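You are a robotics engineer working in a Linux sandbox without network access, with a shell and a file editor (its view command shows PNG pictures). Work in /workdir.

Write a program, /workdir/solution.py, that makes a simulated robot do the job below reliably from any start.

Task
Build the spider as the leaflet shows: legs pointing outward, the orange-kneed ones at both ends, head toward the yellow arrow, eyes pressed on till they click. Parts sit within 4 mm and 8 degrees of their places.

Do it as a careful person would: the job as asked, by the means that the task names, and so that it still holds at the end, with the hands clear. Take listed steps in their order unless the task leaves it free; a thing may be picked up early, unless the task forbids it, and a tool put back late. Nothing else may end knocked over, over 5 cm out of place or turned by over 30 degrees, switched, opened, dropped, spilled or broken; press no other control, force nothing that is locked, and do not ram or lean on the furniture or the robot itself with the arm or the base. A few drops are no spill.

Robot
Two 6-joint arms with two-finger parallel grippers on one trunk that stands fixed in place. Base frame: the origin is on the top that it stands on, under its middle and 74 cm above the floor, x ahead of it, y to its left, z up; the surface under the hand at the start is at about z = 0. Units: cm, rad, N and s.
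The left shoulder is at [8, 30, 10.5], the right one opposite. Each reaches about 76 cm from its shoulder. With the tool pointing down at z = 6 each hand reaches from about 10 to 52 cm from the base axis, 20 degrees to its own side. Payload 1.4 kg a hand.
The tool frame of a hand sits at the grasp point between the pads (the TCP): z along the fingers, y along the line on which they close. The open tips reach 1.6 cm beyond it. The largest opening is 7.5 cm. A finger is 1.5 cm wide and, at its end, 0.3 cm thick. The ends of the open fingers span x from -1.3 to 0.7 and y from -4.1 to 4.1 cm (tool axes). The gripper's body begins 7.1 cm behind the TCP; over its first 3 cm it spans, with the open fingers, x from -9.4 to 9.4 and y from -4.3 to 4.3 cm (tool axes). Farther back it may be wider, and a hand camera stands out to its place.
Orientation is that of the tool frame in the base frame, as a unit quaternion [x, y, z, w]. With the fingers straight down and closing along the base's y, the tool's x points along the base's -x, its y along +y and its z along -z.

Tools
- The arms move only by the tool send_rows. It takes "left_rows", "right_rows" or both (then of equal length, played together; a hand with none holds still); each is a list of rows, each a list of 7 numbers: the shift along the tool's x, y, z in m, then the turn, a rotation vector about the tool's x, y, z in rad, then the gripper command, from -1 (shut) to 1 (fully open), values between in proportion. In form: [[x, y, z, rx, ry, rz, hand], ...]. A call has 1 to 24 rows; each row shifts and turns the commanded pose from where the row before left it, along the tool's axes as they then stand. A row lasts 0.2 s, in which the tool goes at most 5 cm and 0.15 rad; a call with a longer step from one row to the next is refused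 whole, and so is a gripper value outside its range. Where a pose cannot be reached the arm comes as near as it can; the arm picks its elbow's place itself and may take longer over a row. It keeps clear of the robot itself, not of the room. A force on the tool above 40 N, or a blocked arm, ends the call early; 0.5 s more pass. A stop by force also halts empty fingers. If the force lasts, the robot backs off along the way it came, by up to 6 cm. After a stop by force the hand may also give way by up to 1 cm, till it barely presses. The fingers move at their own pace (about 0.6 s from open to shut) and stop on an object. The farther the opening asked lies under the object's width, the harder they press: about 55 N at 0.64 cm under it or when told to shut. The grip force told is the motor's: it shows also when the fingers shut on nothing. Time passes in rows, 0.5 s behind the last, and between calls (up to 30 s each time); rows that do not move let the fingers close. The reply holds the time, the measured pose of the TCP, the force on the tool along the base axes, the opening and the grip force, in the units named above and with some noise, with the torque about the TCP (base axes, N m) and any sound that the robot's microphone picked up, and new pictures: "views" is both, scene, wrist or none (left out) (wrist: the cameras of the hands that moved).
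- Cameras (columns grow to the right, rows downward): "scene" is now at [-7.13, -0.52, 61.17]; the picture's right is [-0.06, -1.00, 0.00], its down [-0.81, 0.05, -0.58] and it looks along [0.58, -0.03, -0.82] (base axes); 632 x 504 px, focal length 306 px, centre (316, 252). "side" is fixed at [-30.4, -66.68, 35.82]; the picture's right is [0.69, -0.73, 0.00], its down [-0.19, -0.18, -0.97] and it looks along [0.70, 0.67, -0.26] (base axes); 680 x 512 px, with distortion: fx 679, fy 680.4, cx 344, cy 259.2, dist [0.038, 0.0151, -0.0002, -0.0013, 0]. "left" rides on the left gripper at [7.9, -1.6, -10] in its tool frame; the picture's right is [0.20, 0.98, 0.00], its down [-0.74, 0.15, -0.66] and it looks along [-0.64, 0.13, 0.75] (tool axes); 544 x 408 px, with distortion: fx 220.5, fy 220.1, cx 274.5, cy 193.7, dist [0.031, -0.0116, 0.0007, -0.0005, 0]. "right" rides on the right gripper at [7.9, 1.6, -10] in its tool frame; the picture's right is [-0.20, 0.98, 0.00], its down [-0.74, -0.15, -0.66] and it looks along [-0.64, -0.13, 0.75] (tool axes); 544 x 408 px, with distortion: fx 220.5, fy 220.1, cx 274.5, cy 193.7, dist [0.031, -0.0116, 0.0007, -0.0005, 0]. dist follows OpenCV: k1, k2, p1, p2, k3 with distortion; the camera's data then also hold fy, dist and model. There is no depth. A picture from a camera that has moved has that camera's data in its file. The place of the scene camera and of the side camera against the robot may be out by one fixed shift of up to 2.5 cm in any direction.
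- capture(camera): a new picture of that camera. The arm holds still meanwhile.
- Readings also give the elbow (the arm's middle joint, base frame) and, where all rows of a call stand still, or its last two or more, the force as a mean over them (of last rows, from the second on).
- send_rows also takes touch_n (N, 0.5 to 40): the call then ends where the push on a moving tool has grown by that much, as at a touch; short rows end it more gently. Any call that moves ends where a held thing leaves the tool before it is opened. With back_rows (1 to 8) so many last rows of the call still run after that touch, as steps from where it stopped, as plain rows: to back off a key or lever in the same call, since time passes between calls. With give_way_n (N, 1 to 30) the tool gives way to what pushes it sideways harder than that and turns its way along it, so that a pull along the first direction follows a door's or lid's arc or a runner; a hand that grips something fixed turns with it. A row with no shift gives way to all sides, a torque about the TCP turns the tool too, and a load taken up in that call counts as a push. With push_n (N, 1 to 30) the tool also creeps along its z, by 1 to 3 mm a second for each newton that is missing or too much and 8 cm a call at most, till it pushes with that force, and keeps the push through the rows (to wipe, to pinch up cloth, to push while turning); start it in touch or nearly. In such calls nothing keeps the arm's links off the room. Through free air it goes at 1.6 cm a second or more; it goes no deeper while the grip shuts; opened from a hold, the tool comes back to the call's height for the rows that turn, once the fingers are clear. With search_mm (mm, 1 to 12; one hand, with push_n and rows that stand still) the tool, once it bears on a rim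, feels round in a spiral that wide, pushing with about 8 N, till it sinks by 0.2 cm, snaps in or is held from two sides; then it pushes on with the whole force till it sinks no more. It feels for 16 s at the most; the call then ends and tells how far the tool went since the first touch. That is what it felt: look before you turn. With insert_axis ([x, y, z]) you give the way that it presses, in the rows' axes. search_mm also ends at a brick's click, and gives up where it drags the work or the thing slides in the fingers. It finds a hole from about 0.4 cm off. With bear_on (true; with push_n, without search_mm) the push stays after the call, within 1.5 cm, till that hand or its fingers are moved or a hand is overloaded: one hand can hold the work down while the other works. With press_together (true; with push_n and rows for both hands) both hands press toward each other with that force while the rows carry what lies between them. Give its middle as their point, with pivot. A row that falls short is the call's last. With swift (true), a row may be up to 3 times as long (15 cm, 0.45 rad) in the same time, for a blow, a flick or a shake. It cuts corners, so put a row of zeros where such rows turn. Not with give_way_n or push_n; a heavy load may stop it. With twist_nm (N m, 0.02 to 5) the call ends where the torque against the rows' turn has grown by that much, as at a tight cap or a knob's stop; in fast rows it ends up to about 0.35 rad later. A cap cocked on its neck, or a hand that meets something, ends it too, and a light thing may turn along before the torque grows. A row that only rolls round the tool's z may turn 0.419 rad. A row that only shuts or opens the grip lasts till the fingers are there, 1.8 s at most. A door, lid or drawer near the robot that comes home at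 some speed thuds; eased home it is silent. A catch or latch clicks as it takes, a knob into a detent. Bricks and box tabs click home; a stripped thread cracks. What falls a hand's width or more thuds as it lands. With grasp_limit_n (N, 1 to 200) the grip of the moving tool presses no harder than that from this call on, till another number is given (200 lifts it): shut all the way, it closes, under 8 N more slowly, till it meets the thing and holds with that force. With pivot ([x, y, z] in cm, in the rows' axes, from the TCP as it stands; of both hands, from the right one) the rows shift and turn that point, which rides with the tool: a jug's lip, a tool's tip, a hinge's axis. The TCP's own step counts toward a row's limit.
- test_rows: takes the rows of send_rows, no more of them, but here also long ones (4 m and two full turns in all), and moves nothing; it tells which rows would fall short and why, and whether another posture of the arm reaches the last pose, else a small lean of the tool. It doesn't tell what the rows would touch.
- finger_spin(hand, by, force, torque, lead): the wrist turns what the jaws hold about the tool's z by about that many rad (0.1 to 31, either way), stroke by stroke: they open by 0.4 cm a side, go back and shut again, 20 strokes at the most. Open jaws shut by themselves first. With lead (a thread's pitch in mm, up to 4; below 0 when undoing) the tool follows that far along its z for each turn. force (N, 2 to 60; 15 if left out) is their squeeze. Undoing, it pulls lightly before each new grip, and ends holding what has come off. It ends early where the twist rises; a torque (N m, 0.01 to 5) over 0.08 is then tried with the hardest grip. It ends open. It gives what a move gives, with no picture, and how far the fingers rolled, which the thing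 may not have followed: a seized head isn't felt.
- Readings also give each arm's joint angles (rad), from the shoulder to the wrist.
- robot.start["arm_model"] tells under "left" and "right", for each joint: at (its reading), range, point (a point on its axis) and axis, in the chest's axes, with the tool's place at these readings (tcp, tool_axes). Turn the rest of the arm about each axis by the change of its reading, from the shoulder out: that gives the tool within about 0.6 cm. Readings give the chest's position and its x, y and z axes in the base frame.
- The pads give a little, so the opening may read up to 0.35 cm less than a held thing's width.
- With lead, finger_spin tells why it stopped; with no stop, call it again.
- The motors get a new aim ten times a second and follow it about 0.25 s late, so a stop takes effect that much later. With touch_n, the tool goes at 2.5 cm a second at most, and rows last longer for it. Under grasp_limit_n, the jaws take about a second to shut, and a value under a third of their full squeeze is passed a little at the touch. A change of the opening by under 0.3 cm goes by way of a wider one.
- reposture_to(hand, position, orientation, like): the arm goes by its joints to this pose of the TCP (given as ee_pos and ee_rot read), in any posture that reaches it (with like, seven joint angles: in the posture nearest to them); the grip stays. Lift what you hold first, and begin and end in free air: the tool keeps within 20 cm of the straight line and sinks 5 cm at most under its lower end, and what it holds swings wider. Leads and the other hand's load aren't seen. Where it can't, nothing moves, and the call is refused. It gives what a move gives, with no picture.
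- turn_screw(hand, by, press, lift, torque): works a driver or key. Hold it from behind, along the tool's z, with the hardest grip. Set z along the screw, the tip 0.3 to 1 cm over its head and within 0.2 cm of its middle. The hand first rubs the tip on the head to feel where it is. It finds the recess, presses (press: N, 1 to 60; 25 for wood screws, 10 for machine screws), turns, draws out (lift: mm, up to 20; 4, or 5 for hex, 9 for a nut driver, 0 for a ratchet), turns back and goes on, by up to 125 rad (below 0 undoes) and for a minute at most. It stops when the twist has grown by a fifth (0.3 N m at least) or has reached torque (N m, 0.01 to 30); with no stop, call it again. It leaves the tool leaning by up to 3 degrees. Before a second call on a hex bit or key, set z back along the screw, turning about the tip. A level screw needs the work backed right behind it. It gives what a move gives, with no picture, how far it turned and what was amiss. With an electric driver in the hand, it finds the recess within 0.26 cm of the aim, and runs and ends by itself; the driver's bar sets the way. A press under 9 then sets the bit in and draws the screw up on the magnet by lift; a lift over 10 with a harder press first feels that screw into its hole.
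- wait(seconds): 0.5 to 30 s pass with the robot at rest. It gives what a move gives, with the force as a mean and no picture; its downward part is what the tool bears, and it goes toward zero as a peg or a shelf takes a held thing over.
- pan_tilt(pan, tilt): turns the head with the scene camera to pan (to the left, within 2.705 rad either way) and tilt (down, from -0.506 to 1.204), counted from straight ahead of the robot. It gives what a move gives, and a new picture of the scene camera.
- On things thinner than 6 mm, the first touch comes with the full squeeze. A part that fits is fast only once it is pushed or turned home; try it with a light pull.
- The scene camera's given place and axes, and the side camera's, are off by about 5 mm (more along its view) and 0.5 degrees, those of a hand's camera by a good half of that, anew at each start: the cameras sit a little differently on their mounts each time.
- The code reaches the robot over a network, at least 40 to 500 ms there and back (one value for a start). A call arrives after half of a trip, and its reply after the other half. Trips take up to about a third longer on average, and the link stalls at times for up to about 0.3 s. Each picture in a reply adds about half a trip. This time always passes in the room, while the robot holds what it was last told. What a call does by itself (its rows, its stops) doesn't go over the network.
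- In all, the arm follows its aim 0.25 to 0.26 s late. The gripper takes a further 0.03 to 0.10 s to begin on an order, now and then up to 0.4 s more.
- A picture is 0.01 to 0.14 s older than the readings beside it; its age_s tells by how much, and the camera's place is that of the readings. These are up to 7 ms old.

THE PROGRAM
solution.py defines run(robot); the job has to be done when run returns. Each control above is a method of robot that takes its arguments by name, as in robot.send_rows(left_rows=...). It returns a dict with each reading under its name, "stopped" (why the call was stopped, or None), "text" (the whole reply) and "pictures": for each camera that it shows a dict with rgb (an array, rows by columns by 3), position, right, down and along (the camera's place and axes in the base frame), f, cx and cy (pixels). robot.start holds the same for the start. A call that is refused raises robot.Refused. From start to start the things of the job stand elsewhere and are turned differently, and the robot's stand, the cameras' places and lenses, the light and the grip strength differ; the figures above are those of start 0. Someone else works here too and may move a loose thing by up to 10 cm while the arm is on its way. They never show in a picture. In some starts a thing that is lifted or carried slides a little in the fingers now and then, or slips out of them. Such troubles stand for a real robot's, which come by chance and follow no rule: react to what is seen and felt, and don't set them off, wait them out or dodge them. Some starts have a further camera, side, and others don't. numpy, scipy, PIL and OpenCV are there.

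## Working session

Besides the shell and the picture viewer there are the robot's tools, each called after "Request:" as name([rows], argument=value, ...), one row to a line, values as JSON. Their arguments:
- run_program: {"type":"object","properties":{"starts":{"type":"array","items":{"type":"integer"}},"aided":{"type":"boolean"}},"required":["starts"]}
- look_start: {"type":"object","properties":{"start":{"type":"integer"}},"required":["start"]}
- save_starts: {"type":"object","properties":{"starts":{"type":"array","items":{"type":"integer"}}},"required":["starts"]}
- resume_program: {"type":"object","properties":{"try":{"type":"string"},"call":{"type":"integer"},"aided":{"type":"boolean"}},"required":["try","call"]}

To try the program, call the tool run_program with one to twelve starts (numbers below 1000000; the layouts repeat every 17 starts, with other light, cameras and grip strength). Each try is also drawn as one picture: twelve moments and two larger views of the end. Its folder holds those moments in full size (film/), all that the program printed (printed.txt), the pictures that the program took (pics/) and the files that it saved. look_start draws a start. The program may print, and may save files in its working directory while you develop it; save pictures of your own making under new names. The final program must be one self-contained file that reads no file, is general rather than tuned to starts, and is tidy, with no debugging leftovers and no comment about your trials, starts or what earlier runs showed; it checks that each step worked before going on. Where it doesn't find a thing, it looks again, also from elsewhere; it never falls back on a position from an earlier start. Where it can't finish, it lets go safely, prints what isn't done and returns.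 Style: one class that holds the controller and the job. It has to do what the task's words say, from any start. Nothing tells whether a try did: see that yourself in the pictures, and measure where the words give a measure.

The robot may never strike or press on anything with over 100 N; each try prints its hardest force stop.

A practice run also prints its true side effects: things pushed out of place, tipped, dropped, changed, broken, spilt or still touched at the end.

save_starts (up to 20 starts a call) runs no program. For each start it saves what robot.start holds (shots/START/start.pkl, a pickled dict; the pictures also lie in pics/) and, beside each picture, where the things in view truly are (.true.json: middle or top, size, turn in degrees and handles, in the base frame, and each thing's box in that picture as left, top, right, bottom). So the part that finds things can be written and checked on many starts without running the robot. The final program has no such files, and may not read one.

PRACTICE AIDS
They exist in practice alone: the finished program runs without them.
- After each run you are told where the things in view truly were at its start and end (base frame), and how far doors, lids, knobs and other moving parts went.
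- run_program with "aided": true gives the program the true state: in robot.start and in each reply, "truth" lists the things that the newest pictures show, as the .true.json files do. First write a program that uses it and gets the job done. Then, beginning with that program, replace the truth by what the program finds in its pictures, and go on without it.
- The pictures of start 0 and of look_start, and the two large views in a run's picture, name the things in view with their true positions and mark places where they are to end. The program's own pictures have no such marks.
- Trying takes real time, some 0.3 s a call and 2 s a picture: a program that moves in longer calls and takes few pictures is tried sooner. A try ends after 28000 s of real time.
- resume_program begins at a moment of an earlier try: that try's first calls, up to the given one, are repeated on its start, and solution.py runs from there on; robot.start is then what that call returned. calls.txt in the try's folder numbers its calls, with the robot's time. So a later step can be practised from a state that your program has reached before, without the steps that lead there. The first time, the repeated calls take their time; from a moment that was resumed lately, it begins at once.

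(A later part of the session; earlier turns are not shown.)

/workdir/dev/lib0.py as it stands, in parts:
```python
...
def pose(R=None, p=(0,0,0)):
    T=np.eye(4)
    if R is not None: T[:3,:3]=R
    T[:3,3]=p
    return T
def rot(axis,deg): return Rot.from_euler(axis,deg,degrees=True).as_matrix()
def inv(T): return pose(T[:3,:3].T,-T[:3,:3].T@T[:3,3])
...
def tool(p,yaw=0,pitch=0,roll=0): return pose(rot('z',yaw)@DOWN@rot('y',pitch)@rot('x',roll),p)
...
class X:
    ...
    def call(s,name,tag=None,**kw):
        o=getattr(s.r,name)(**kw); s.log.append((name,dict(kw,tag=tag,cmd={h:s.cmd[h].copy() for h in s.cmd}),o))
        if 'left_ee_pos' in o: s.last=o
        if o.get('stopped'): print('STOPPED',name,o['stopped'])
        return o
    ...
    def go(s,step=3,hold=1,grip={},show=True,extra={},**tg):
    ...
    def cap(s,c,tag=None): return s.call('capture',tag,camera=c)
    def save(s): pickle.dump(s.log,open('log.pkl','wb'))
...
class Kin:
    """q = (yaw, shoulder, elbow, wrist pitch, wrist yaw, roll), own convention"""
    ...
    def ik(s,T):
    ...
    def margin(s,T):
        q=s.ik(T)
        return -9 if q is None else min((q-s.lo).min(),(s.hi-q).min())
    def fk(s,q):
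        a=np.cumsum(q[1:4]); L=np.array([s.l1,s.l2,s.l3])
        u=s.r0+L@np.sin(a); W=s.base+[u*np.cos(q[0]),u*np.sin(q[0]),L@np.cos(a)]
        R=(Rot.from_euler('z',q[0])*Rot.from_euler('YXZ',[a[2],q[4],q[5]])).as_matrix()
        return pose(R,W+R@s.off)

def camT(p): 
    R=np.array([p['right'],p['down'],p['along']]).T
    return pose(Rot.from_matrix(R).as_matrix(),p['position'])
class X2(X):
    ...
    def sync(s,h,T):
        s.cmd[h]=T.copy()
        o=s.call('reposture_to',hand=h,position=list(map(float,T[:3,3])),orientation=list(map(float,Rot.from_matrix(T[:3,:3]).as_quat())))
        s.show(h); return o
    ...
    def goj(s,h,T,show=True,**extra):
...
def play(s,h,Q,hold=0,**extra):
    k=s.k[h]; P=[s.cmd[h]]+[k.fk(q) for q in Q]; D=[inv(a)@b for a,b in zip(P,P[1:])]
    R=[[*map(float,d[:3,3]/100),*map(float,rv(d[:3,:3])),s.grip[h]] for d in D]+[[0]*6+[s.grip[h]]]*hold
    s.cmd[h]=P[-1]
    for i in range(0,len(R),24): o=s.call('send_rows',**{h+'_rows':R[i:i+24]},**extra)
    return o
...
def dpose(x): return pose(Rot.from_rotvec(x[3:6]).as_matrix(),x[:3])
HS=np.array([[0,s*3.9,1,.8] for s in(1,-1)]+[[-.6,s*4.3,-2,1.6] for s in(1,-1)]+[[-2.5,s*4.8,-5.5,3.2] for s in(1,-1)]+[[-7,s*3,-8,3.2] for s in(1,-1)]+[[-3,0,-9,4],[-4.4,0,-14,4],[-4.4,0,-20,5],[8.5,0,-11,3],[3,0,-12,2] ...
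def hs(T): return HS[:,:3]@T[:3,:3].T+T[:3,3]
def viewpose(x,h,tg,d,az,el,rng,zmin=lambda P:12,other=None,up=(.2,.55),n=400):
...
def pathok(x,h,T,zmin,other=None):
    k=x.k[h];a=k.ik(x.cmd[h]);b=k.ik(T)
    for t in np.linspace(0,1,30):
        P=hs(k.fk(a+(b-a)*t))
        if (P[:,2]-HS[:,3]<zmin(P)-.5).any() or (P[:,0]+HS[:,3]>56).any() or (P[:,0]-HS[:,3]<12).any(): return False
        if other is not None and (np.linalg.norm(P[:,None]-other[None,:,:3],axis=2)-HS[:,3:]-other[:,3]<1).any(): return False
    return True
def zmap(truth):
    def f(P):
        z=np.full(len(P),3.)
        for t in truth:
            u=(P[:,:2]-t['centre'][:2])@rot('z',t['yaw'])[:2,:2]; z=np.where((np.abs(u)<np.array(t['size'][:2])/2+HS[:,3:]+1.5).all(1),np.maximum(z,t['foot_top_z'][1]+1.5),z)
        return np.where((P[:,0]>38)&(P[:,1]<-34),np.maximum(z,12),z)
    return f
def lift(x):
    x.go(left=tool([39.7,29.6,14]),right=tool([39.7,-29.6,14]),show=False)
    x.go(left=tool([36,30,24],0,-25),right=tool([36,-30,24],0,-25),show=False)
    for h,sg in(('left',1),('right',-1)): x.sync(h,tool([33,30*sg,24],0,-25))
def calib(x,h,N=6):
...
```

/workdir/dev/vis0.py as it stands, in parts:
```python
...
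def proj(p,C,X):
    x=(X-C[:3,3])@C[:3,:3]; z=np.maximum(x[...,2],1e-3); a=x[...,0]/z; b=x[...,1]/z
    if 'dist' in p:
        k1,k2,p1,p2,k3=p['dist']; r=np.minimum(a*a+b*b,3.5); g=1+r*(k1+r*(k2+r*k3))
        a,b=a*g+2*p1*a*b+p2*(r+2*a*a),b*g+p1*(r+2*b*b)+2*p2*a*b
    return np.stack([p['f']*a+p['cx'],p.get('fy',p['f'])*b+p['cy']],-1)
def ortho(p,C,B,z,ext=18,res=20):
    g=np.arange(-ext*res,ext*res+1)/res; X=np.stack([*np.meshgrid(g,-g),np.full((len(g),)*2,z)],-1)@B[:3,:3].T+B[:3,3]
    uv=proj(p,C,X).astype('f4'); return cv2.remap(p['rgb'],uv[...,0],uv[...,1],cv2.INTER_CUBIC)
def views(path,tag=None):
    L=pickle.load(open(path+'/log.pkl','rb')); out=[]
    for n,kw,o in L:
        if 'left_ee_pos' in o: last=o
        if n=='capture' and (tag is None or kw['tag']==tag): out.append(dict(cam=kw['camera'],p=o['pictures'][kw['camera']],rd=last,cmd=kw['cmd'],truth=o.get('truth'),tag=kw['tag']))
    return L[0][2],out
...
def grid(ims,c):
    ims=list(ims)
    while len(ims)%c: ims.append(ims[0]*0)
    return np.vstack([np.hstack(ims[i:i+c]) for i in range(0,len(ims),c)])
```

View /workdir/tmp/a.png

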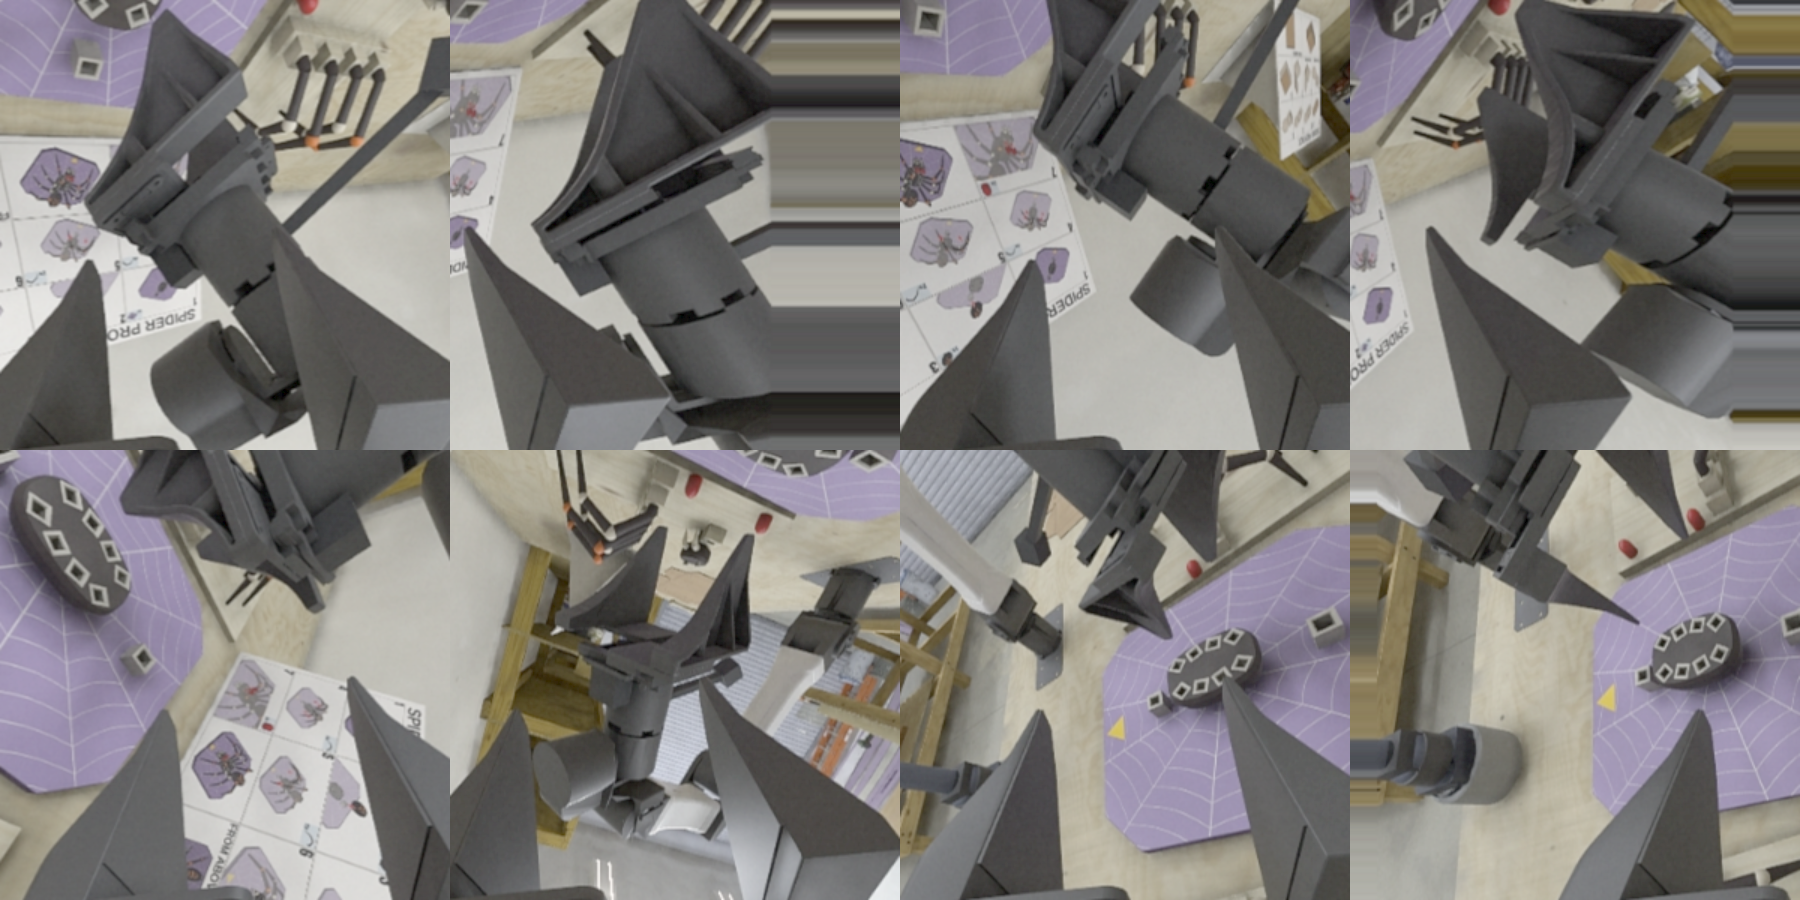

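View /workdir/tmp/b.png

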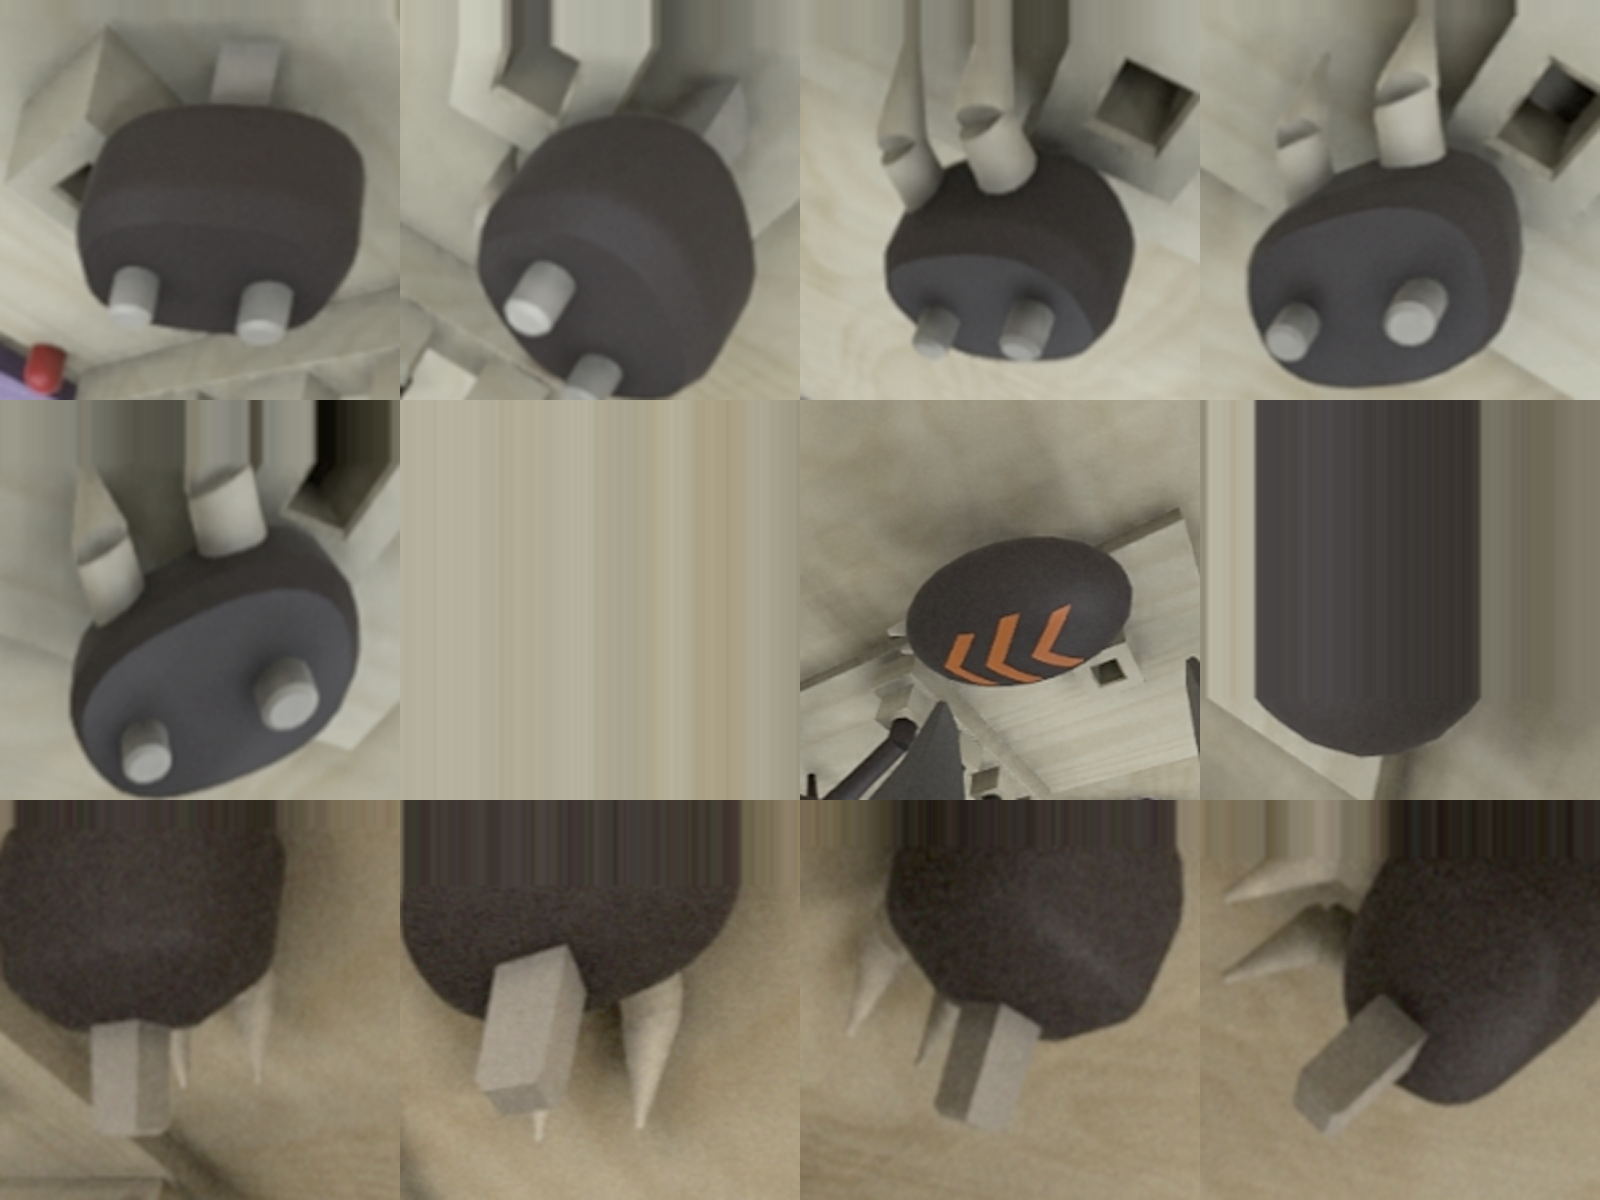

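```bash
cd /workdir; cat > dev/x4.py <<'E'

def fkv(k,Q):
    a=np.cumsum(Q[:,1:4],1); L=np.array([k.l1,k.l2,k.l3]); u=k.r0+np.sin(a)@L
    W=k.base+np.c_[u*np.cos(Q[:,0]),u*np.sin(Q[:,0]),np.cos(a)@L]
    R=(Rot.from_euler('z',Q[:,0])*Rot.from_euler('YXZ',np.c_[a[:,2],Q[:,4],Q[:,5]])).as_matrix()
    return R,W+R@k.off
def orbit2(x,h,tg,tag,d,zm,rng,n,other=None,vr=(-.52,-.33)):
    k=x.k[h];sg=1 if h=='left' else -1;tg=np.array(tg,float);S=[]
    for rep in range(6):
        Q=rng.uniform(np.maximum(k.lo+.06,[-1.7,-1.2,0,-9,-9,-9]),np.minimum(k.hi-.06,[1.7,1.6,9,9,9,9]),(150000,6)); R,p=fkv(k,Q); M=x.mount[h]
        c=p+R@M[:3,3]; l=np.einsum('ni,nij->nj',tg-c,R@M[:3,:3]); D=np.linalg.norm(l,axis=1)
        ok=(l[:,2]>0)&(D>d[0])&(D<d[1])&(abs(l[:,0]/l[:,2])<.65)&(l[:,1]/l[:,2]>vr[0])&(l[:,1]/l[:,2]<vr[1])
        for i in np.where(ok)[0]:
            T=pose(R[i],p[i]);P=hs(T)
            if (P[:,2]-HS[:,3]<zm(P)).any() or (P[:,0]+HS[:,3]>54).any() or (np.linalg.norm(P[:,:2]-k.base[:2],axis=1)-HS[:,3]<9).any() or (P[:,0]<8).any() or ((P[:,0]-HS[:,3]<13)&(abs(P[:,1])<12)).any(): continue
            if other is not None and (np.linalg.norm(P[:,None]-other[None,:,:3],axis=2)-HS[:,3:]-other[:,3]<2).any(): continue
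            S.append((T,(c[i]-tg)/D[i]))
    if not S: print(tag,'none'); return
    Dv=np.array([s[1] for s in S]); ch=[int(Dv[:,2].argmin())]
    while len(ch)<min(n,len(S)): ch.append(int((Dv@Dv[ch].T).max(1).argmin()))
    m=0
    while ch:
        q=k.ik(x.cmd[h]); ch.sort(key=lambda i:abs(k.ik(S[i][0])-q).max()); T=S[ch.pop(0)][0]
        if not pathok(x,h,T,zm,other):
            P=tool([33,30*sg,24],0,-25)
            if not pathok(x,h,P,zm,other): continue
            x.goj(h,P,show=False)
            if not pathok(x,h,T,zm,other): continue
        x.goj(h,T,show=False)
        if any('reach' in key for key in x.last): x.sync(h,x.T(h)); continue
        x.call('wait',seconds=.5); x.cap(h,tag); m+=1
    print(tag,len(S),m)
    P=tool([33,30*sg,24],0,-25)
    if not pathok(x,h,P,zm,other):
        T=x.cmd[h]@pose(None,[0,0,-5])
        if k.margin(T)>0: x.goj(h,T,show=False)
    x.goj(h,P,show=False)
E
cat > dev/e5.py <<'E'
OFF={'left':np.radians([-0.09,0.15,0.18,0.73,-0.93,-0.77]),'right':np.radians([1.12,0.16,0.08,-0.83,2.03,-2.08])}
def main(x):
    rng=np.random.default_rng(1); tr=x.r.start['truth']; zm=zmap(tr); lift(x)
    get=lambda n:[t for t in tr if t['name']==n]
    first=get('spider head')[0]['yaw']==47
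    def C(h,T): k=x.k[h]; return k.fk(k.ik(T)-OFF[h])
    def dither(h):
        q=x.k[h].ik(x.cmd[h]); x.play(h,[q+np.radians(1)*(1-j/11)*(-1)**j*np.array([1,1,-1,1,1,1]) for j in range(12)])
    def grip(h,g):
        x.grip[h]=g; o=x.call('send_rows',**{h+'_rows':[[0]*6+[g]]*2}); print('grip',o[h+'_opening'],o[h+'_grip_force'])
    up=lambda T,d:pose(None,[0,0,d])@T
    def show(h,tag,T,w,lf,d,n,c):
        o='left' if h=='right' else 'right'; sg=1 if h=='left' else -1
        x.grip[h]=w/3.75-1; x.goj(h,C(h,up(T,lf)),show=False); dither(h); x.cap(h,tag+'_pre'); x.go(**{h:C(h,T)},step=1,show=False); dither(h); x.cap(h,tag+'_at'); grip(h,-1); x.cap(h,tag+'_held')
        x.go(**{h:C(h,up(T,lf))},step=.7,show=False); x.goj(h,tool([33,30*sg,24],0,-25),show=False)
        S=tool([33,2*sg,21],-50*sg,-45); x.goj(h,S,show=False); x.call('wait',seconds=.5); x.cap(h,tag+'_own')
        cc=(S@[*c,1])[:3]
        orbit2(x,o,cc,tag+'_shown',d,zm,rng,n,other=np.r_[np.c_[hs(S),HS[:,3]],[[*cc,3 if 'leg' not in tag else 8]]])
        x.goj(h,tool([33,30*sg,24],0,-25),show=False); x.goj(h,C(h,up(T,lf)),show=False)
        x.go(**{h:C(h,up(T,2.5))},step=1,show=False); dither(h); x.cap(h,tag+'_back'); x.go(**{h:C(h,up(T,.05))},step=.3); grip(h,w/3.75-1); x.go(**{h:C(h,up(T,lf))},step=1,show=False); x.goj(h,tool([33,30*sg,24],0,-25),show=False)
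    if first:
        k=x.k['left']; T=tool([34,8,17],-40,-30); q=k.ik(T); x.goj('left',T); mid=(T@[-4.4,0,-6,1])[:3]
        best=None
        for az in range(-130,-60,10):
            Vw=viewpose(x,'right',mid,32,az,15,rng,zm,up=(.38,.45))
            if Vw is not None: best=Vw; break
        x.goj('right',best)
        for g,rs in((1,np.linspace(-115,115,11)),(-1,np.linspace(115,-115,7))):
            x.grip['left']=g
            for r in rs:
                q[5]=np.radians(r); x.goj('left',k.fk(q),show=False); x.call('wait',seconds=.5); x.cap('right','hand')
        q[5]=0; x.goj('right',tool([33,-30,24],0,-25)); x.goj('left',tool([26,8,15],-40,0))
        for g in(-1,-.65,-.3,.3,1): grip('left',g); x.cap('left','fingers')
        x.goj('left',tool([33,30,24],0,-25))
        show('left','eye',tool([25.9,21.4,3.1]),4,6,(7,11),5,[0,0,1.3])
        show('right','abdomen',tool([23.6,-36.6,4.8],-6),7.5,8,(12,17),9,[0,0,1])
        c=np.array([37.6,-23.7,0])+rot('z',5)@[-4.6,0,8.2]
        show('right','longleg',tool(c,5,-15),3.2,11,(14,22),10,[-1,0,2.5])
        c=np.array([35.9,-19.6,0])+rot('z',5)@[-3.7,0,7.7]
        show('right','shortleg',tool(c,5,-15),3.2,11,(14,20),10,[-1,0,2.5])
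    elif get('spider abdomen')[0]['tilt']:
        calib(x,'right'); orbit2(x,'right',get('spider abdomen')[0]['centre'],'abdomen',(14,20),zm,rng,9)
        calib(x,'left'); orbit2(x,'left',get('spider head')[0]['centre'],'head',(11,17),zm,rng,14)
    else:
        calib(x,'left')
        for t in get('spider head')+get('spider eye'):
            if t['tilt']: orbit2(x,'left',t['centre'],t['name'][7:],(11,17),zm,rng,10)
        if get('spider abdomen')[0]['yaw']==-74: calib(x,'right'); orbit2(x,'right',get('spider abdomen')[0]['centre'],'abdomen',(14,20),zm,rng,10)
E
cat dev/base.py dev/kin.py dev/x2.py dev/x3.py dev/x4.py > dev/lib0.py; cat dev/lib0.py dev/e5.py > solution.py
cd dev; cat > cal0.py <<'E'
from vis0 import *
from scipy.optimize import least_squares
OFF={'left':np.radians([-0.09,0.15,0.18,0.73,-0.93,-0.77]),'right':np.radians([1.12,0.16,0.08,-0.83,2.03,-2.08])}
M0={'left':np.array([[0.2023, -0.7382, -0.6436, 7.8457], [0.9793, 0.1522, 0.1332, -1.5972], [-0.0004, -0.6572, 0.7537, -10.045], [0.0, 0.0, 0.0, 1.0]]),'right':np.array([[-0.2035, -0.7381, -0.6433, 7.9009], [0.9791, -0.1529, -0.1343, 1.6048], [0.0008, -0.6571, 0.7538, -10.1214], [0.0, 0.0, 0.0, 1.0]])}
DM={'left':dpose(np.r_[-0.03,0.1,-0.43,np.radians([-0.1,0.06,0.06])]),'right':dpose(np.r_[-0.21,-0.01,-0.24,np.radians([-0.15,0.24,0.22])])}
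def load0(run,tag=None):
    st,V=views(run,tag)
    for v in V:
        h=v['cam'];k=Kin(st['arm_model'][h],st['chest position']); v['T']=k.fk(k.ik(camT(v['p'])@inv(M0[h]))+OFF[h]); v['C']=v['T']@M0[h]@DM[h]
        o='left' if h=='right' else 'right';k=Kin(st['arm_model'][o],st['chest position']); v['To']=k.fk(k.ik(pose(Rot.from_quat(v['rd'][o+'_ee_rot']).as_matrix(),v['rd'][o+'_ee_pos']))+OFF[o])
    return st,V
E
python3 - <<'E'
from cal0 import *
st,V=load0('../runs/005_start0','legs')
ims=[]
for c in([37.6,-23.7,6.1],[35.9,-19.6,5.5]):
    B=pose(rot('z',5)@rot('x',90),c)
    U=[v for v in V if abs((inv(B)@v['C'])[2,3])>5]
    m=np.median([ortho(v['p'],v['C'],B,0,8,40) for v in U],0).astype('u1'); m[::40]//=2; m[:,::40]//=2; ims.append(m[100:540])
save('a.png',grid(ims,2))
E
```

```text
(no output)
```

View /workdir/tmp/a.png

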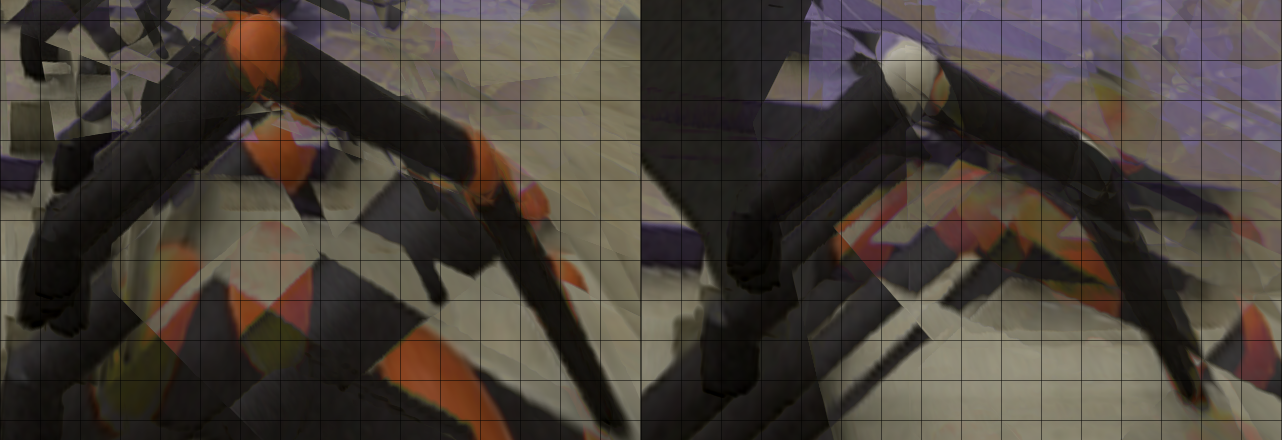

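```bash
cd /workdir; sed -i 's/\[-4.6,0,8.2\]/[-4.3,0,8.2]/; s/\[-3.7,0,7.7\]/[-3.6,0,7.4]/' dev/e5.py; cat dev/lib0.py dev/e5.py > solution.py
```

```text
(no output)
```

Request:
run_program(starts=[0,7,12,16], aided=true)

```text
start 0: the program ran to its end; ended at 316 s after 186 calls; force stops 0; side effects: none; picture: runs/006_start0/film.png
truly, at the start (base frame, cm): web board middle [34.7, 1.5, 2.6], turned -93.0 degrees; long spider leg middle [37.9, -27.8, 6.1], turned 5.0 degrees; long spider leg middle [37.6, -23.7, 6.1], turned 5.0 degrees; short spider leg middle [37.0, -32.1, 5.5], turned 5.0 degrees; short spider leg middle [35.9, -19.6, 5.5], turned 5.0 degrees; short spider leg middle [44.5, 21.9, 5.5], turned 0.0 degrees; short spider leg middle [44.4, 30.3, 5.5], turned 0.0 degrees; long spider leg middle [45.8, 26.1, 6.1], turned 0.0 degrees; long spider leg middle [45.7, 34.5, 6.1], turned 0.0 degrees; spider abdomen middle [23.8, -36.6, 3.6], turned -96.0 degrees; spider head middle [30.1, 33.9, 3.8], turned 47.0 degrees; spider eye middle [25.9, 21.4, 2.2], turned -53.0 degrees; spider eye middle [35.8, 20.2, 2.2], turned 4.0 degrees; parts stand middle [39.2, 28.2, 2.4], turned -90.0 degrees; parts stand middle [31.2, -26.3, 2.4], turned -85.0 degrees; yellow plug middle [34.9, -46.0, 0.7], turned 176.0 degrees
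truly, at the end (base frame, cm): web board middle [34.7, 1.5, 2.6], turned -93.0 degrees; long spider leg middle [37.9, -27.8, 6.1], turned 5.0 degrees; long spider leg middle [37.6, -23.7, 6.1], turned 4.0 degrees; short spider leg middle [37.0, -32.1, 5.5], turned 5.0 degrees; short spider leg middle [35.8, -19.6, 5.5], turned 4.0 degrees; short spider leg middle [44.5, 21.9, 5.5], turned 0.0 degrees; short spider leg middle [44.4, 30.3, 5.5], turned 0.0 degrees; long spider leg middle [45.8, 26.1, 6.1], turned 0.0 degrees; long spider leg middle [45.7, 34.5, 6.1], turned 0.0 degrees; spider abdomen middle [23.7, -36.5, 3.6], turned -96.0 degrees; spider head middle [30.1, 33.9, 3.8], turned 47.0 degrees; spider eye middle [26.0, 21.2, 2.2], turned -54.0 degrees; spider eye middle [35.8, 20.2, 2.2], turned 4.0 degrees; parts stand middle [31.2, -26.3, 2.4], turned -85.0 degrees; parts stand middle [39.2, 28.2, 2.4], turned -90.0 degrees; yellow plug middle [34.9, -46.0, 0.7], turned 176.0 degrees
t4.2 left cmd [33. 30. 24.] err [ 0.19 -0.02  0.13] [ 0.02 -0.29 -0.11] F [4.4, 0.7, 4.6] op 7.51 dq [-0.05  0.24 -0.45 -0.09  0.    0.07]
t5.2 right cmd [ 33. -30.  24.] err [ 0.09 -0.09  0.  ] [ 0.11 -0.07  0.02] F [3.6, -0.3, 4.5] op 7.51 dq [-0.3   0.12 -0.08 -0.11 -0.24 -0.24]
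t7.5 left cmd [34.  8. 17.] err [0.01 0.28 0.27] [-0.25 -0.23  0.38] F [4.2, -3.3, 4.4] op 7.51 dq [ 0.39 -0.58  0.08  0.17  0.06 -0.01]
t10.1 right cmd [ 29.77 -11.93  32.09] err [ 0.11 -0.29 -0.27] [-0.24  0.43 -0.39] F [0.6, -0.6, -1.7] op 7.51 dq [-0.69 -0.01  0.4   0.16 -0.22 -0.21]
t75.4 right cmd [ 33. -30.  24.] err [0.18 0.1  0.16] [ 0.29 -0.65  0.3 ] F [0.4, 1.0, 0.4] op 7.51 dq [-0.   -0.09 -0.14 -0.42 -0.39 -0.15]
t79.6 left cmd [26.  8. 15.] err [ 0.01 -0.04  0.01] [-0.22  0.08  0.38] F [0.8, -1.1, 0.3] op 0.0 dq [ 0.11 -0.02 -0.01 -0.07  0.2  -0.26]
grip 0.0 40.3
grip 1.3 0.0
grip 2.59 0.1
grip 4.89 0.0
grip 7.51 0.0
t91.1 left cmd [33. 30. 24.] err [ 0.19 -0.24  0.11] [ 0.16  0.29 -0.2 ] F [1.5, 0.4, 0.5] op 7.51 dq [-0.66  0.78 -1.01  0.52 -0.34 -0.35]
grip 1.57 54.5
eye_shown 1 1
t137.7 left cmd [26.23 21.09  3.24] err [ 0.03 -0.02  0.15] [-0.15 -0.22  0.12] F [0.3, 0.2, 0.9] op 1.57 q [0.34 0.01 0.   2.18 0.93 1.55 0.33]
grip 3.97 0.0
grip 5.62 54.6
abdomen_shown 6 6
t218.8 right cmd [ 23.41 -36.13   4.97] err [-0.05  0.04  0.14] [0.07 0.04 0.15] F [-0.1, 0.1, -0.2] op 5.62 q [-0.33 -0.12  0.    2.23  1.03  1.53 -0.17]
grip 7.51 0.0
grip 1.16 55.1
longleg_shown none
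t263.7 right cmd [ 33.   -23.93   8.35] err [-0.19  0.01  0.05] [-0.04  0.02  0.13] F [0.8, -0.9, 0.3] op 1.16 q [ 0.2  -0.04  0.    2.02  0.92  1.57  0.16]
grip 3.24 0.0
grip 1.16 55.4
shortleg_shown none
t309.2 right cmd [ 32.01 -19.82   7.55] err [-0.18 -0.09  0.17] [-0.32 -0.02 -0.03] F [1.4, 2.1, -0.7] op 1.16 q [ 0.35 -0.03  0.    2.03  0.9   1.61  0.31]
grip 3.24 0.2

start 7: the program ran to its end; ended at 39 s after 24 calls; force stops 0; side effects: none; picture: runs/006_start7/film.png
truly, at the start (base frame, cm): web board middle [38.2, -1.2, 2.6], turned -89.0 degrees; long spider leg middle [46.0, -30.8, 6.1], turned 8.0 degrees; long spider leg middle [45.4, -26.6, 6.1], turned 8.0 degrees; short spider leg middle [45.2, -35.1, 5.5], turned 8.0 degrees; short spider leg middle [43.5, -22.6, 5.5], turned 8.0 degrees; short spider leg middle [42.5, 21.9, 5.5], turned 0.0 degrees; short spider leg middle [42.5, 30.3, 5.5], turned 0.0 degrees; long spider leg middle [43.8, 26.1, 6.1], turned 0.0 degrees; long spider leg middle [43.8, 34.5, 6.1], turned 0.0 degrees; spider abdomen middle [26.0, -35.7, 4.8], turned -94.0 degrees; spider head middle [26.2, 43.1, 2.1], turned -96.0 degrees; spider eye middle [28.3, 17.1, 1.0], turned -54.0 degrees; spider eye middle [41.8, 17.5, 1.0], turned -169.0 degrees; parts stand middle [37.3, 28.2, 2.4], turned -90.0 degrees; parts stand middle [39.2, -29.6, 2.4], turned -82.0 degrees; yellow plug middle [34.9, -46.0, 0.7], turned 176.0 degrees
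truly, at the end (base frame, cm): web board middle [38.2, -1.2, 2.6], turned -89.0 degrees; long spider leg middle [46.0, -30.8, 6.1], turned 8.0 degrees; long spider leg middle [45.4, -26.6, 6.1], turned 8.0 degrees; short spider leg middle [45.2, -35.1, 5.5], turned 8.0 degrees; short spider leg middle [43.5, -22.6, 5.5], turned 8.0 degrees; short spider leg middle [42.5, 21.9, 5.5], turned 0.0 degrees; short spider leg middle [42.5, 30.3, 5.5], turned 0.0 degrees; long spider leg middle [43.8, 26.1, 6.1], turned 0.0 degrees; long spider leg middle [43.8, 34.5, 6.1], turned 0.0 degrees; spider abdomen middle [26.0, -35.7, 4.8], turned -94.0 degrees; spider head middle [26.2, 43.1, 2.1], turned -96.0 degrees; spider eye middle [28.3, 17.1, 1.0], turned -54.0 degrees; spider eye middle [41.8, 17.5, 1.0], turned -169.0 degrees; parts stand middle [37.3, 28.2, 2.4], turned -90.0 degrees; parts stand middle [39.2, -29.6, 2.4], turned -82.0 degrees; yellow plug middle [34.9, -46.0, 0.7], turned 176.0 degrees
t3.7 left cmd [33. 30. 24.] err [ 0.18 -0.04  0.13] [ 0.   -0.29  0.  ] F [1.9, 0.8, 1.3] op 7.51 dq [-0.1   0.22 -0.43 -0.08 -0.04 -0.09]
t4.6 right cmd [ 33. -30.  24.] err [0.11 0.06 0.04] [ 0.16 -0.07 -0.2 ] F [3.4, 0.0, 0.5] op 7.51 dq [ 0.05  0.2  -0.25 -0.02 -0.04  0.3 ]
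head 4 0
eye 1 0

start 12: the program ran to its end; ended at 83 s after 53 calls; force stops 0; side effects: none; picture: runs/006_start12/film.png
truly, at the start (base frame, cm): web board middle [36.7, 1.9, 2.6], turned -87.0 degrees; long spider leg middle [44.8, -31.7, 6.1], turned -3.0 degrees; long spider leg middle [45.0, -27.5, 6.1], turned -3.0 degrees; short spider leg middle [43.2, -35.8, 5.5], turned -3.0 degrees; short spider leg middle [43.9, -23.3, 5.5], turned -3.0 degrees; short spider leg middle [43.4, 21.6, 5.5], turned -1.0 degrees; short spider leg middle [43.5, 30.0, 5.5], turned -1.0 degrees; long spider leg middle [44.8, 25.8, 6.1], turned -1.0 degrees; long spider leg middle [44.9, 34.2, 6.1], turned -1.0 degrees; spider abdomen middle [17.7, -31.6, 3.6], turned 142.0 degrees; spider head middle [21.9, 28.7, 3.8], turned -79.0 degrees; spider eye middle [29.0, 21.1, 2.2], turned 163.0 degrees; spider eye middle [34.9, 26.5, 2.2], turned -7.0 degrees; parts stand middle [38.2, 28.0, 2.4], turned -91.0 degrees; parts stand middle [38.3, -29.2, 2.4], turned -93.0 degrees; yellow plug middle [34.9, -46.0, 0.7], turned 176.0 degrees
truly, at the end (base frame, cm): web board middle [36.7, 1.9, 2.6], turned -87.0 degrees; long spider leg middle [44.8, -31.7, 6.1], turned -3.0 degrees; long spider leg middle [45.0, -27.5, 6.1], turned -3.0 degrees; short spider leg middle [43.2, -35.8, 5.5], turned -3.0 degrees; short spider leg middle [43.9, -23.3, 5.5], turned -3.0 degrees; short spider leg middle [43.4, 21.6, 5.5], turned -1.0 degrees; short spider leg middle [43.5, 30.0, 5.5], turned -1.0 degrees; long spider leg middle [44.8, 25.8, 6.1], turned -1.0 degrees; long spider leg middle [44.9, 34.2, 6.1], turned -1.0 degrees; spider abdomen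 middle [17.7, -31.6, 3.6], turned 142.0 degrees; spider head middle [21.9, 28.7, 3.8], turned -79.0 degrees; spider eye middle [29.0, 21.1, 2.2], turned 163.0 degrees; spider eye middle [34.9, 26.5, 2.2], turned -7.0 degrees; parts stand middle [38.3, -29.2, 2.4], turned -93.0 degrees; parts stand middle [38.2, 28.0, 2.4], turned -91.0 degrees; yellow plug middle [34.9, -46.0, 0.7], turned 176.0 degrees
t3.7 left cmd [33. 30. 24.] err [0.13 0.01 0.03] [-0.05  0.04  0.22] F [3.6, -0.4, 4.0] op 7.5 dq [ 0.03  0.34 -0.37  0.07 -0.04 -0.2 ]
t4.5 right cmd [ 33. -30.  24.] err [0.08 0.14 0.  ] [0.11 0.04 0.02] F [0.6, -1.3, 2.6] op 7.5 dq [ 0.25  0.2  -0.18  0.02 -0.01  0.25]
abdomen 5 3
head 4 3

start 16: the program ran to its end; ended at 89 s after 57 calls; force stops 0; side effects: none; picture: runs/006_start16/film.png
truly, at the start (base frame, cm): web board middle [35.3, -0.4, 2.6], turned -87.0 degrees; long spider leg middle [39.5, -32.0, 6.1], turned -6.0 degrees; long spider leg middle [40.0, -27.7, 6.1], turned -8.0 degrees; short spider leg middle [37.6, -35.8, 5.5], turned -6.0 degrees; short spider leg middle [39.0, -23.3, 5.5], turned -6.0 degrees; short spider leg middle [44.8, 20.6, 5.5], turned 2.0 degrees; short spider leg middle [44.5, 29.0, 5.5], turned 2.0 degrees; long spider leg middle [46.0, 24.9, 6.1], turned 2.0 degrees; long spider leg middle [45.7, 33.3, 6.1], turned 2.0 degrees; spider abdomen middle [25.7, -23.3, 4.8], turned -74.0 degrees; spider head middle [21.0, 33.0, 2.6], turned -116.0 degrees; spider eye middle [21.5, 19.0, 1.0], turned -25.0 degrees; spider eye middle [20.6, 22.2, 0.8], turned -9.0 degrees; parts stand middle [39.4, 26.8, 2.4], turned -88.0 degrees; parts stand middle [33.2, -29.0, 2.4], turned -96.0 degrees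; yellow plug middle [34.9, -46.0, 0.7], turned 176.0 degrees
truly, at the end (base frame, cm): web board middle [35.3, -0.4, 2.6], turned -87.0 degrees; long spider leg middle [39.5, -32.0, 6.1], turned -6.0 degrees; long spider leg middle [40.0, -27.7, 6.1], turned -8.0 degrees; short spider leg middle [37.6, -35.8, 5.5], turned -6.0 degrees; short spider leg middle [39.0, -23.3, 5.5], turned -6.0 degrees; short spider leg middle [44.8, 20.6, 5.5], turned 2.0 degrees; short spider leg middle [44.5, 29.0, 5.5], turned 2.0 degrees; long spider leg middle [46.0, 24.9, 6.1], turned 2.0 degrees; long spider leg middle [45.7, 33.3, 6.1], turned 2.0 degrees; spider abdomen middle [25.7, -23.3, 4.8], turned -74.0 degrees; spider head middle [21.0, 33.0, 2.6], turned -116.0 degrees; spider eye middle [21.5, 19.0, 1.0], turned -25.0 degrees; spider eye middle [20.6, 22.2, 0.8], turned -9.0 degrees; parts stand middle [33.2, -29.0, 2.4], turned -96.0 degrees; parts stand middle [39.4, 26.8, 2.4], turned -88.0 degrees; yellow plug middle [34.9, -46.0, 0.7], turned 176.0 degrees
t4.2 left cmd [33. 30. 24.] err [ 0.2  -0.05  0.1 ] [-0.22 -0.18 -0.05] F [3.0, 0.6, 4.9] op 7.5 dq [ 0.04  0.34 -0.48 -0.04  0.24 -0.01]
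t5.2 right cmd [ 33. -30.  24.] err [0.14 0.05 0.07] [ 0.22 -0.07  0.05] F [3.5, 1.5, 4.4] op 7.5 dq [-0.04  0.29 -0.4   0.04 -0.24  0.01]
eye none
abdomen 12 8
```

```bash
cd /workdir
cd dev; python3 - <<'E'
from cal0 import *
st,V=load0('../runs/006_start0')
U=[v for t in('eye_held','eye_back','abdomen_own','longleg_own','longleg_back','shortleg_pre') for v in V if v['tag']==t]
save('a.png',(255*(grid([v['p']['rgb'] for v in U],3)/255)**.7).astype('u1'))
H=[v for v in V if v['tag']=='hand']; ims=[]
g=np.stack(np.meshgrid(np.arange(-13,13,.2),np.arange(-9,9,.2),np.arange(-16,3,.2),indexing='ij'),-1)
for S in(H[:11],H[11:]):
    occ=np.ones(g.shape[:3],bool)
    for v in S:
        C=inv(v['To'])@v['C']; u=proj(v['p'],C,g[occ]); d=cv2.GaussianBlur(v['p']['rgb'].max(2),(0,0),.7)<88
        i=np.round(u).astype(int); ok=(i[:,0]>=0)&(i[:,0]<544)&(i[:,1]>=0)&(i[:,1]<408); r=np.ones(len(i),bool); r[ok]=d[i[ok,1],i[ok,0]]; occ[occ]=r
    print(C[:3,3]); row=[]
    for ax in(1,0):
        m=np.clip(occ.sum(ax).T*4+60*occ.any(ax).T,0,255).astype('u1'); m=cv2.resize(m,None,fx=4,fy=4,interpolation=0); m[::20]|=40; m[:,::20]|=40; row.append(m)
    ims.append(np.hstack(row))
    for z in(1.6,1.2,.6,0,-1,-2,-3,-4,-5,-6,-7,-8,-9,-10,-12,-15):
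        P=g[occ&(abs(g[...,2]-z)<.1)&(g[...,0]<4.5)]
        if len(P): print('z',z,'x %.1f %.1f'%(P[:,0].min(),P[:,0].max()),'y %.1f %.1f'%(P[:,1].min(),P[:,1].max()),end=' | ')
    print()
a=np.dstack([np.hstack(ims)]*3)
b=[]
for v in [H[i] for i in(1,3,5,12)]:
    u=proj(v['p'],v['C'],(v['To']@[-2,0,-7,1])[:3]); b.append(cv2.resize(cv2.getRectSubPix(v['p']['rgb'],(220,220),tuple(u)),None,fx=2,fy=2))
save('b.png',np.vstack([a,(255*(np.hstack(b)/255)**.6).astype('u1')]))
E
```

```text
[-29.14  20.27 -10.69]
z 1.6 x -0.4 0.2 y -4.0 -4.0 | z 1.2 x -1.0 0.6 y -4.2 4.0 | z 0.6 x -1.6 0.6 y -4.2 4.2 | z 0 x -2.0 0.8 y -4.4 4.2 | z -1 x -3.0 0.8 y -4.6 4.6 | z -2 x -3.8 1.2 y -5.2 5.0 | z -3 x -5.0 1.2 y -5.6 5.4 | z -4 x -6.4 1.0 y -6.0 5.8 | z -5 x -8.8 1.2 y -6.2 6.2 | z -6 x -9.4 0.6 y -6.2 6.4 | z -7 x -9.8 1.0 y -5.8 6.0 | z -8 x -9.6 2.8 y -4.6 4.6 | z -9 x -9.4 2.2 y -5.0 2.8 | z -10 x -9.4 -1.0 y -6.8 2.8 | z -12 x -7.2 4.4 y -3.6 2.8 | z -15 x -13.0 -1.6 y -9.0 2.8 | 
[ 27.1    5.7  -10.76]
z 1.6 x -0.4 0.4 y -0.0 -0.0 | z 1.2 x -0.8 0.4 y -0.2 0.2 | z 0.6 x -1.6 0.6 y -0.4 0.4 | z 0 x -2.2 0.8 y -0.6 0.4 | z -1 x -3.0 1.0 y -1.0 0.8 | z -2 x -3.8 2.2 y -1.6 1.6 | z -3 x -5.0 3.0 y -2.2 2.2 | z -4 x -6.6 2.0 y -3.0 2.8 | z -5 x -9.2 1.2 y -3.2 2.4 | z -6 x -9.6 1.4 y -3.8 3.8 | z -7 x -9.8 1.4 y -4.8 4.2 | z -8 x -9.8 2.6 y -5.2 4.4 | z -9 x -11.4 3.6 y -7.8 2.8 | z -10 x -11.6 -1.0 y -7.6 7.2 | z -12 x -7.2 4.4 y -5.2 3.2 | z -15 x -13.0 1.6 y -9.0 8.8 | 
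```

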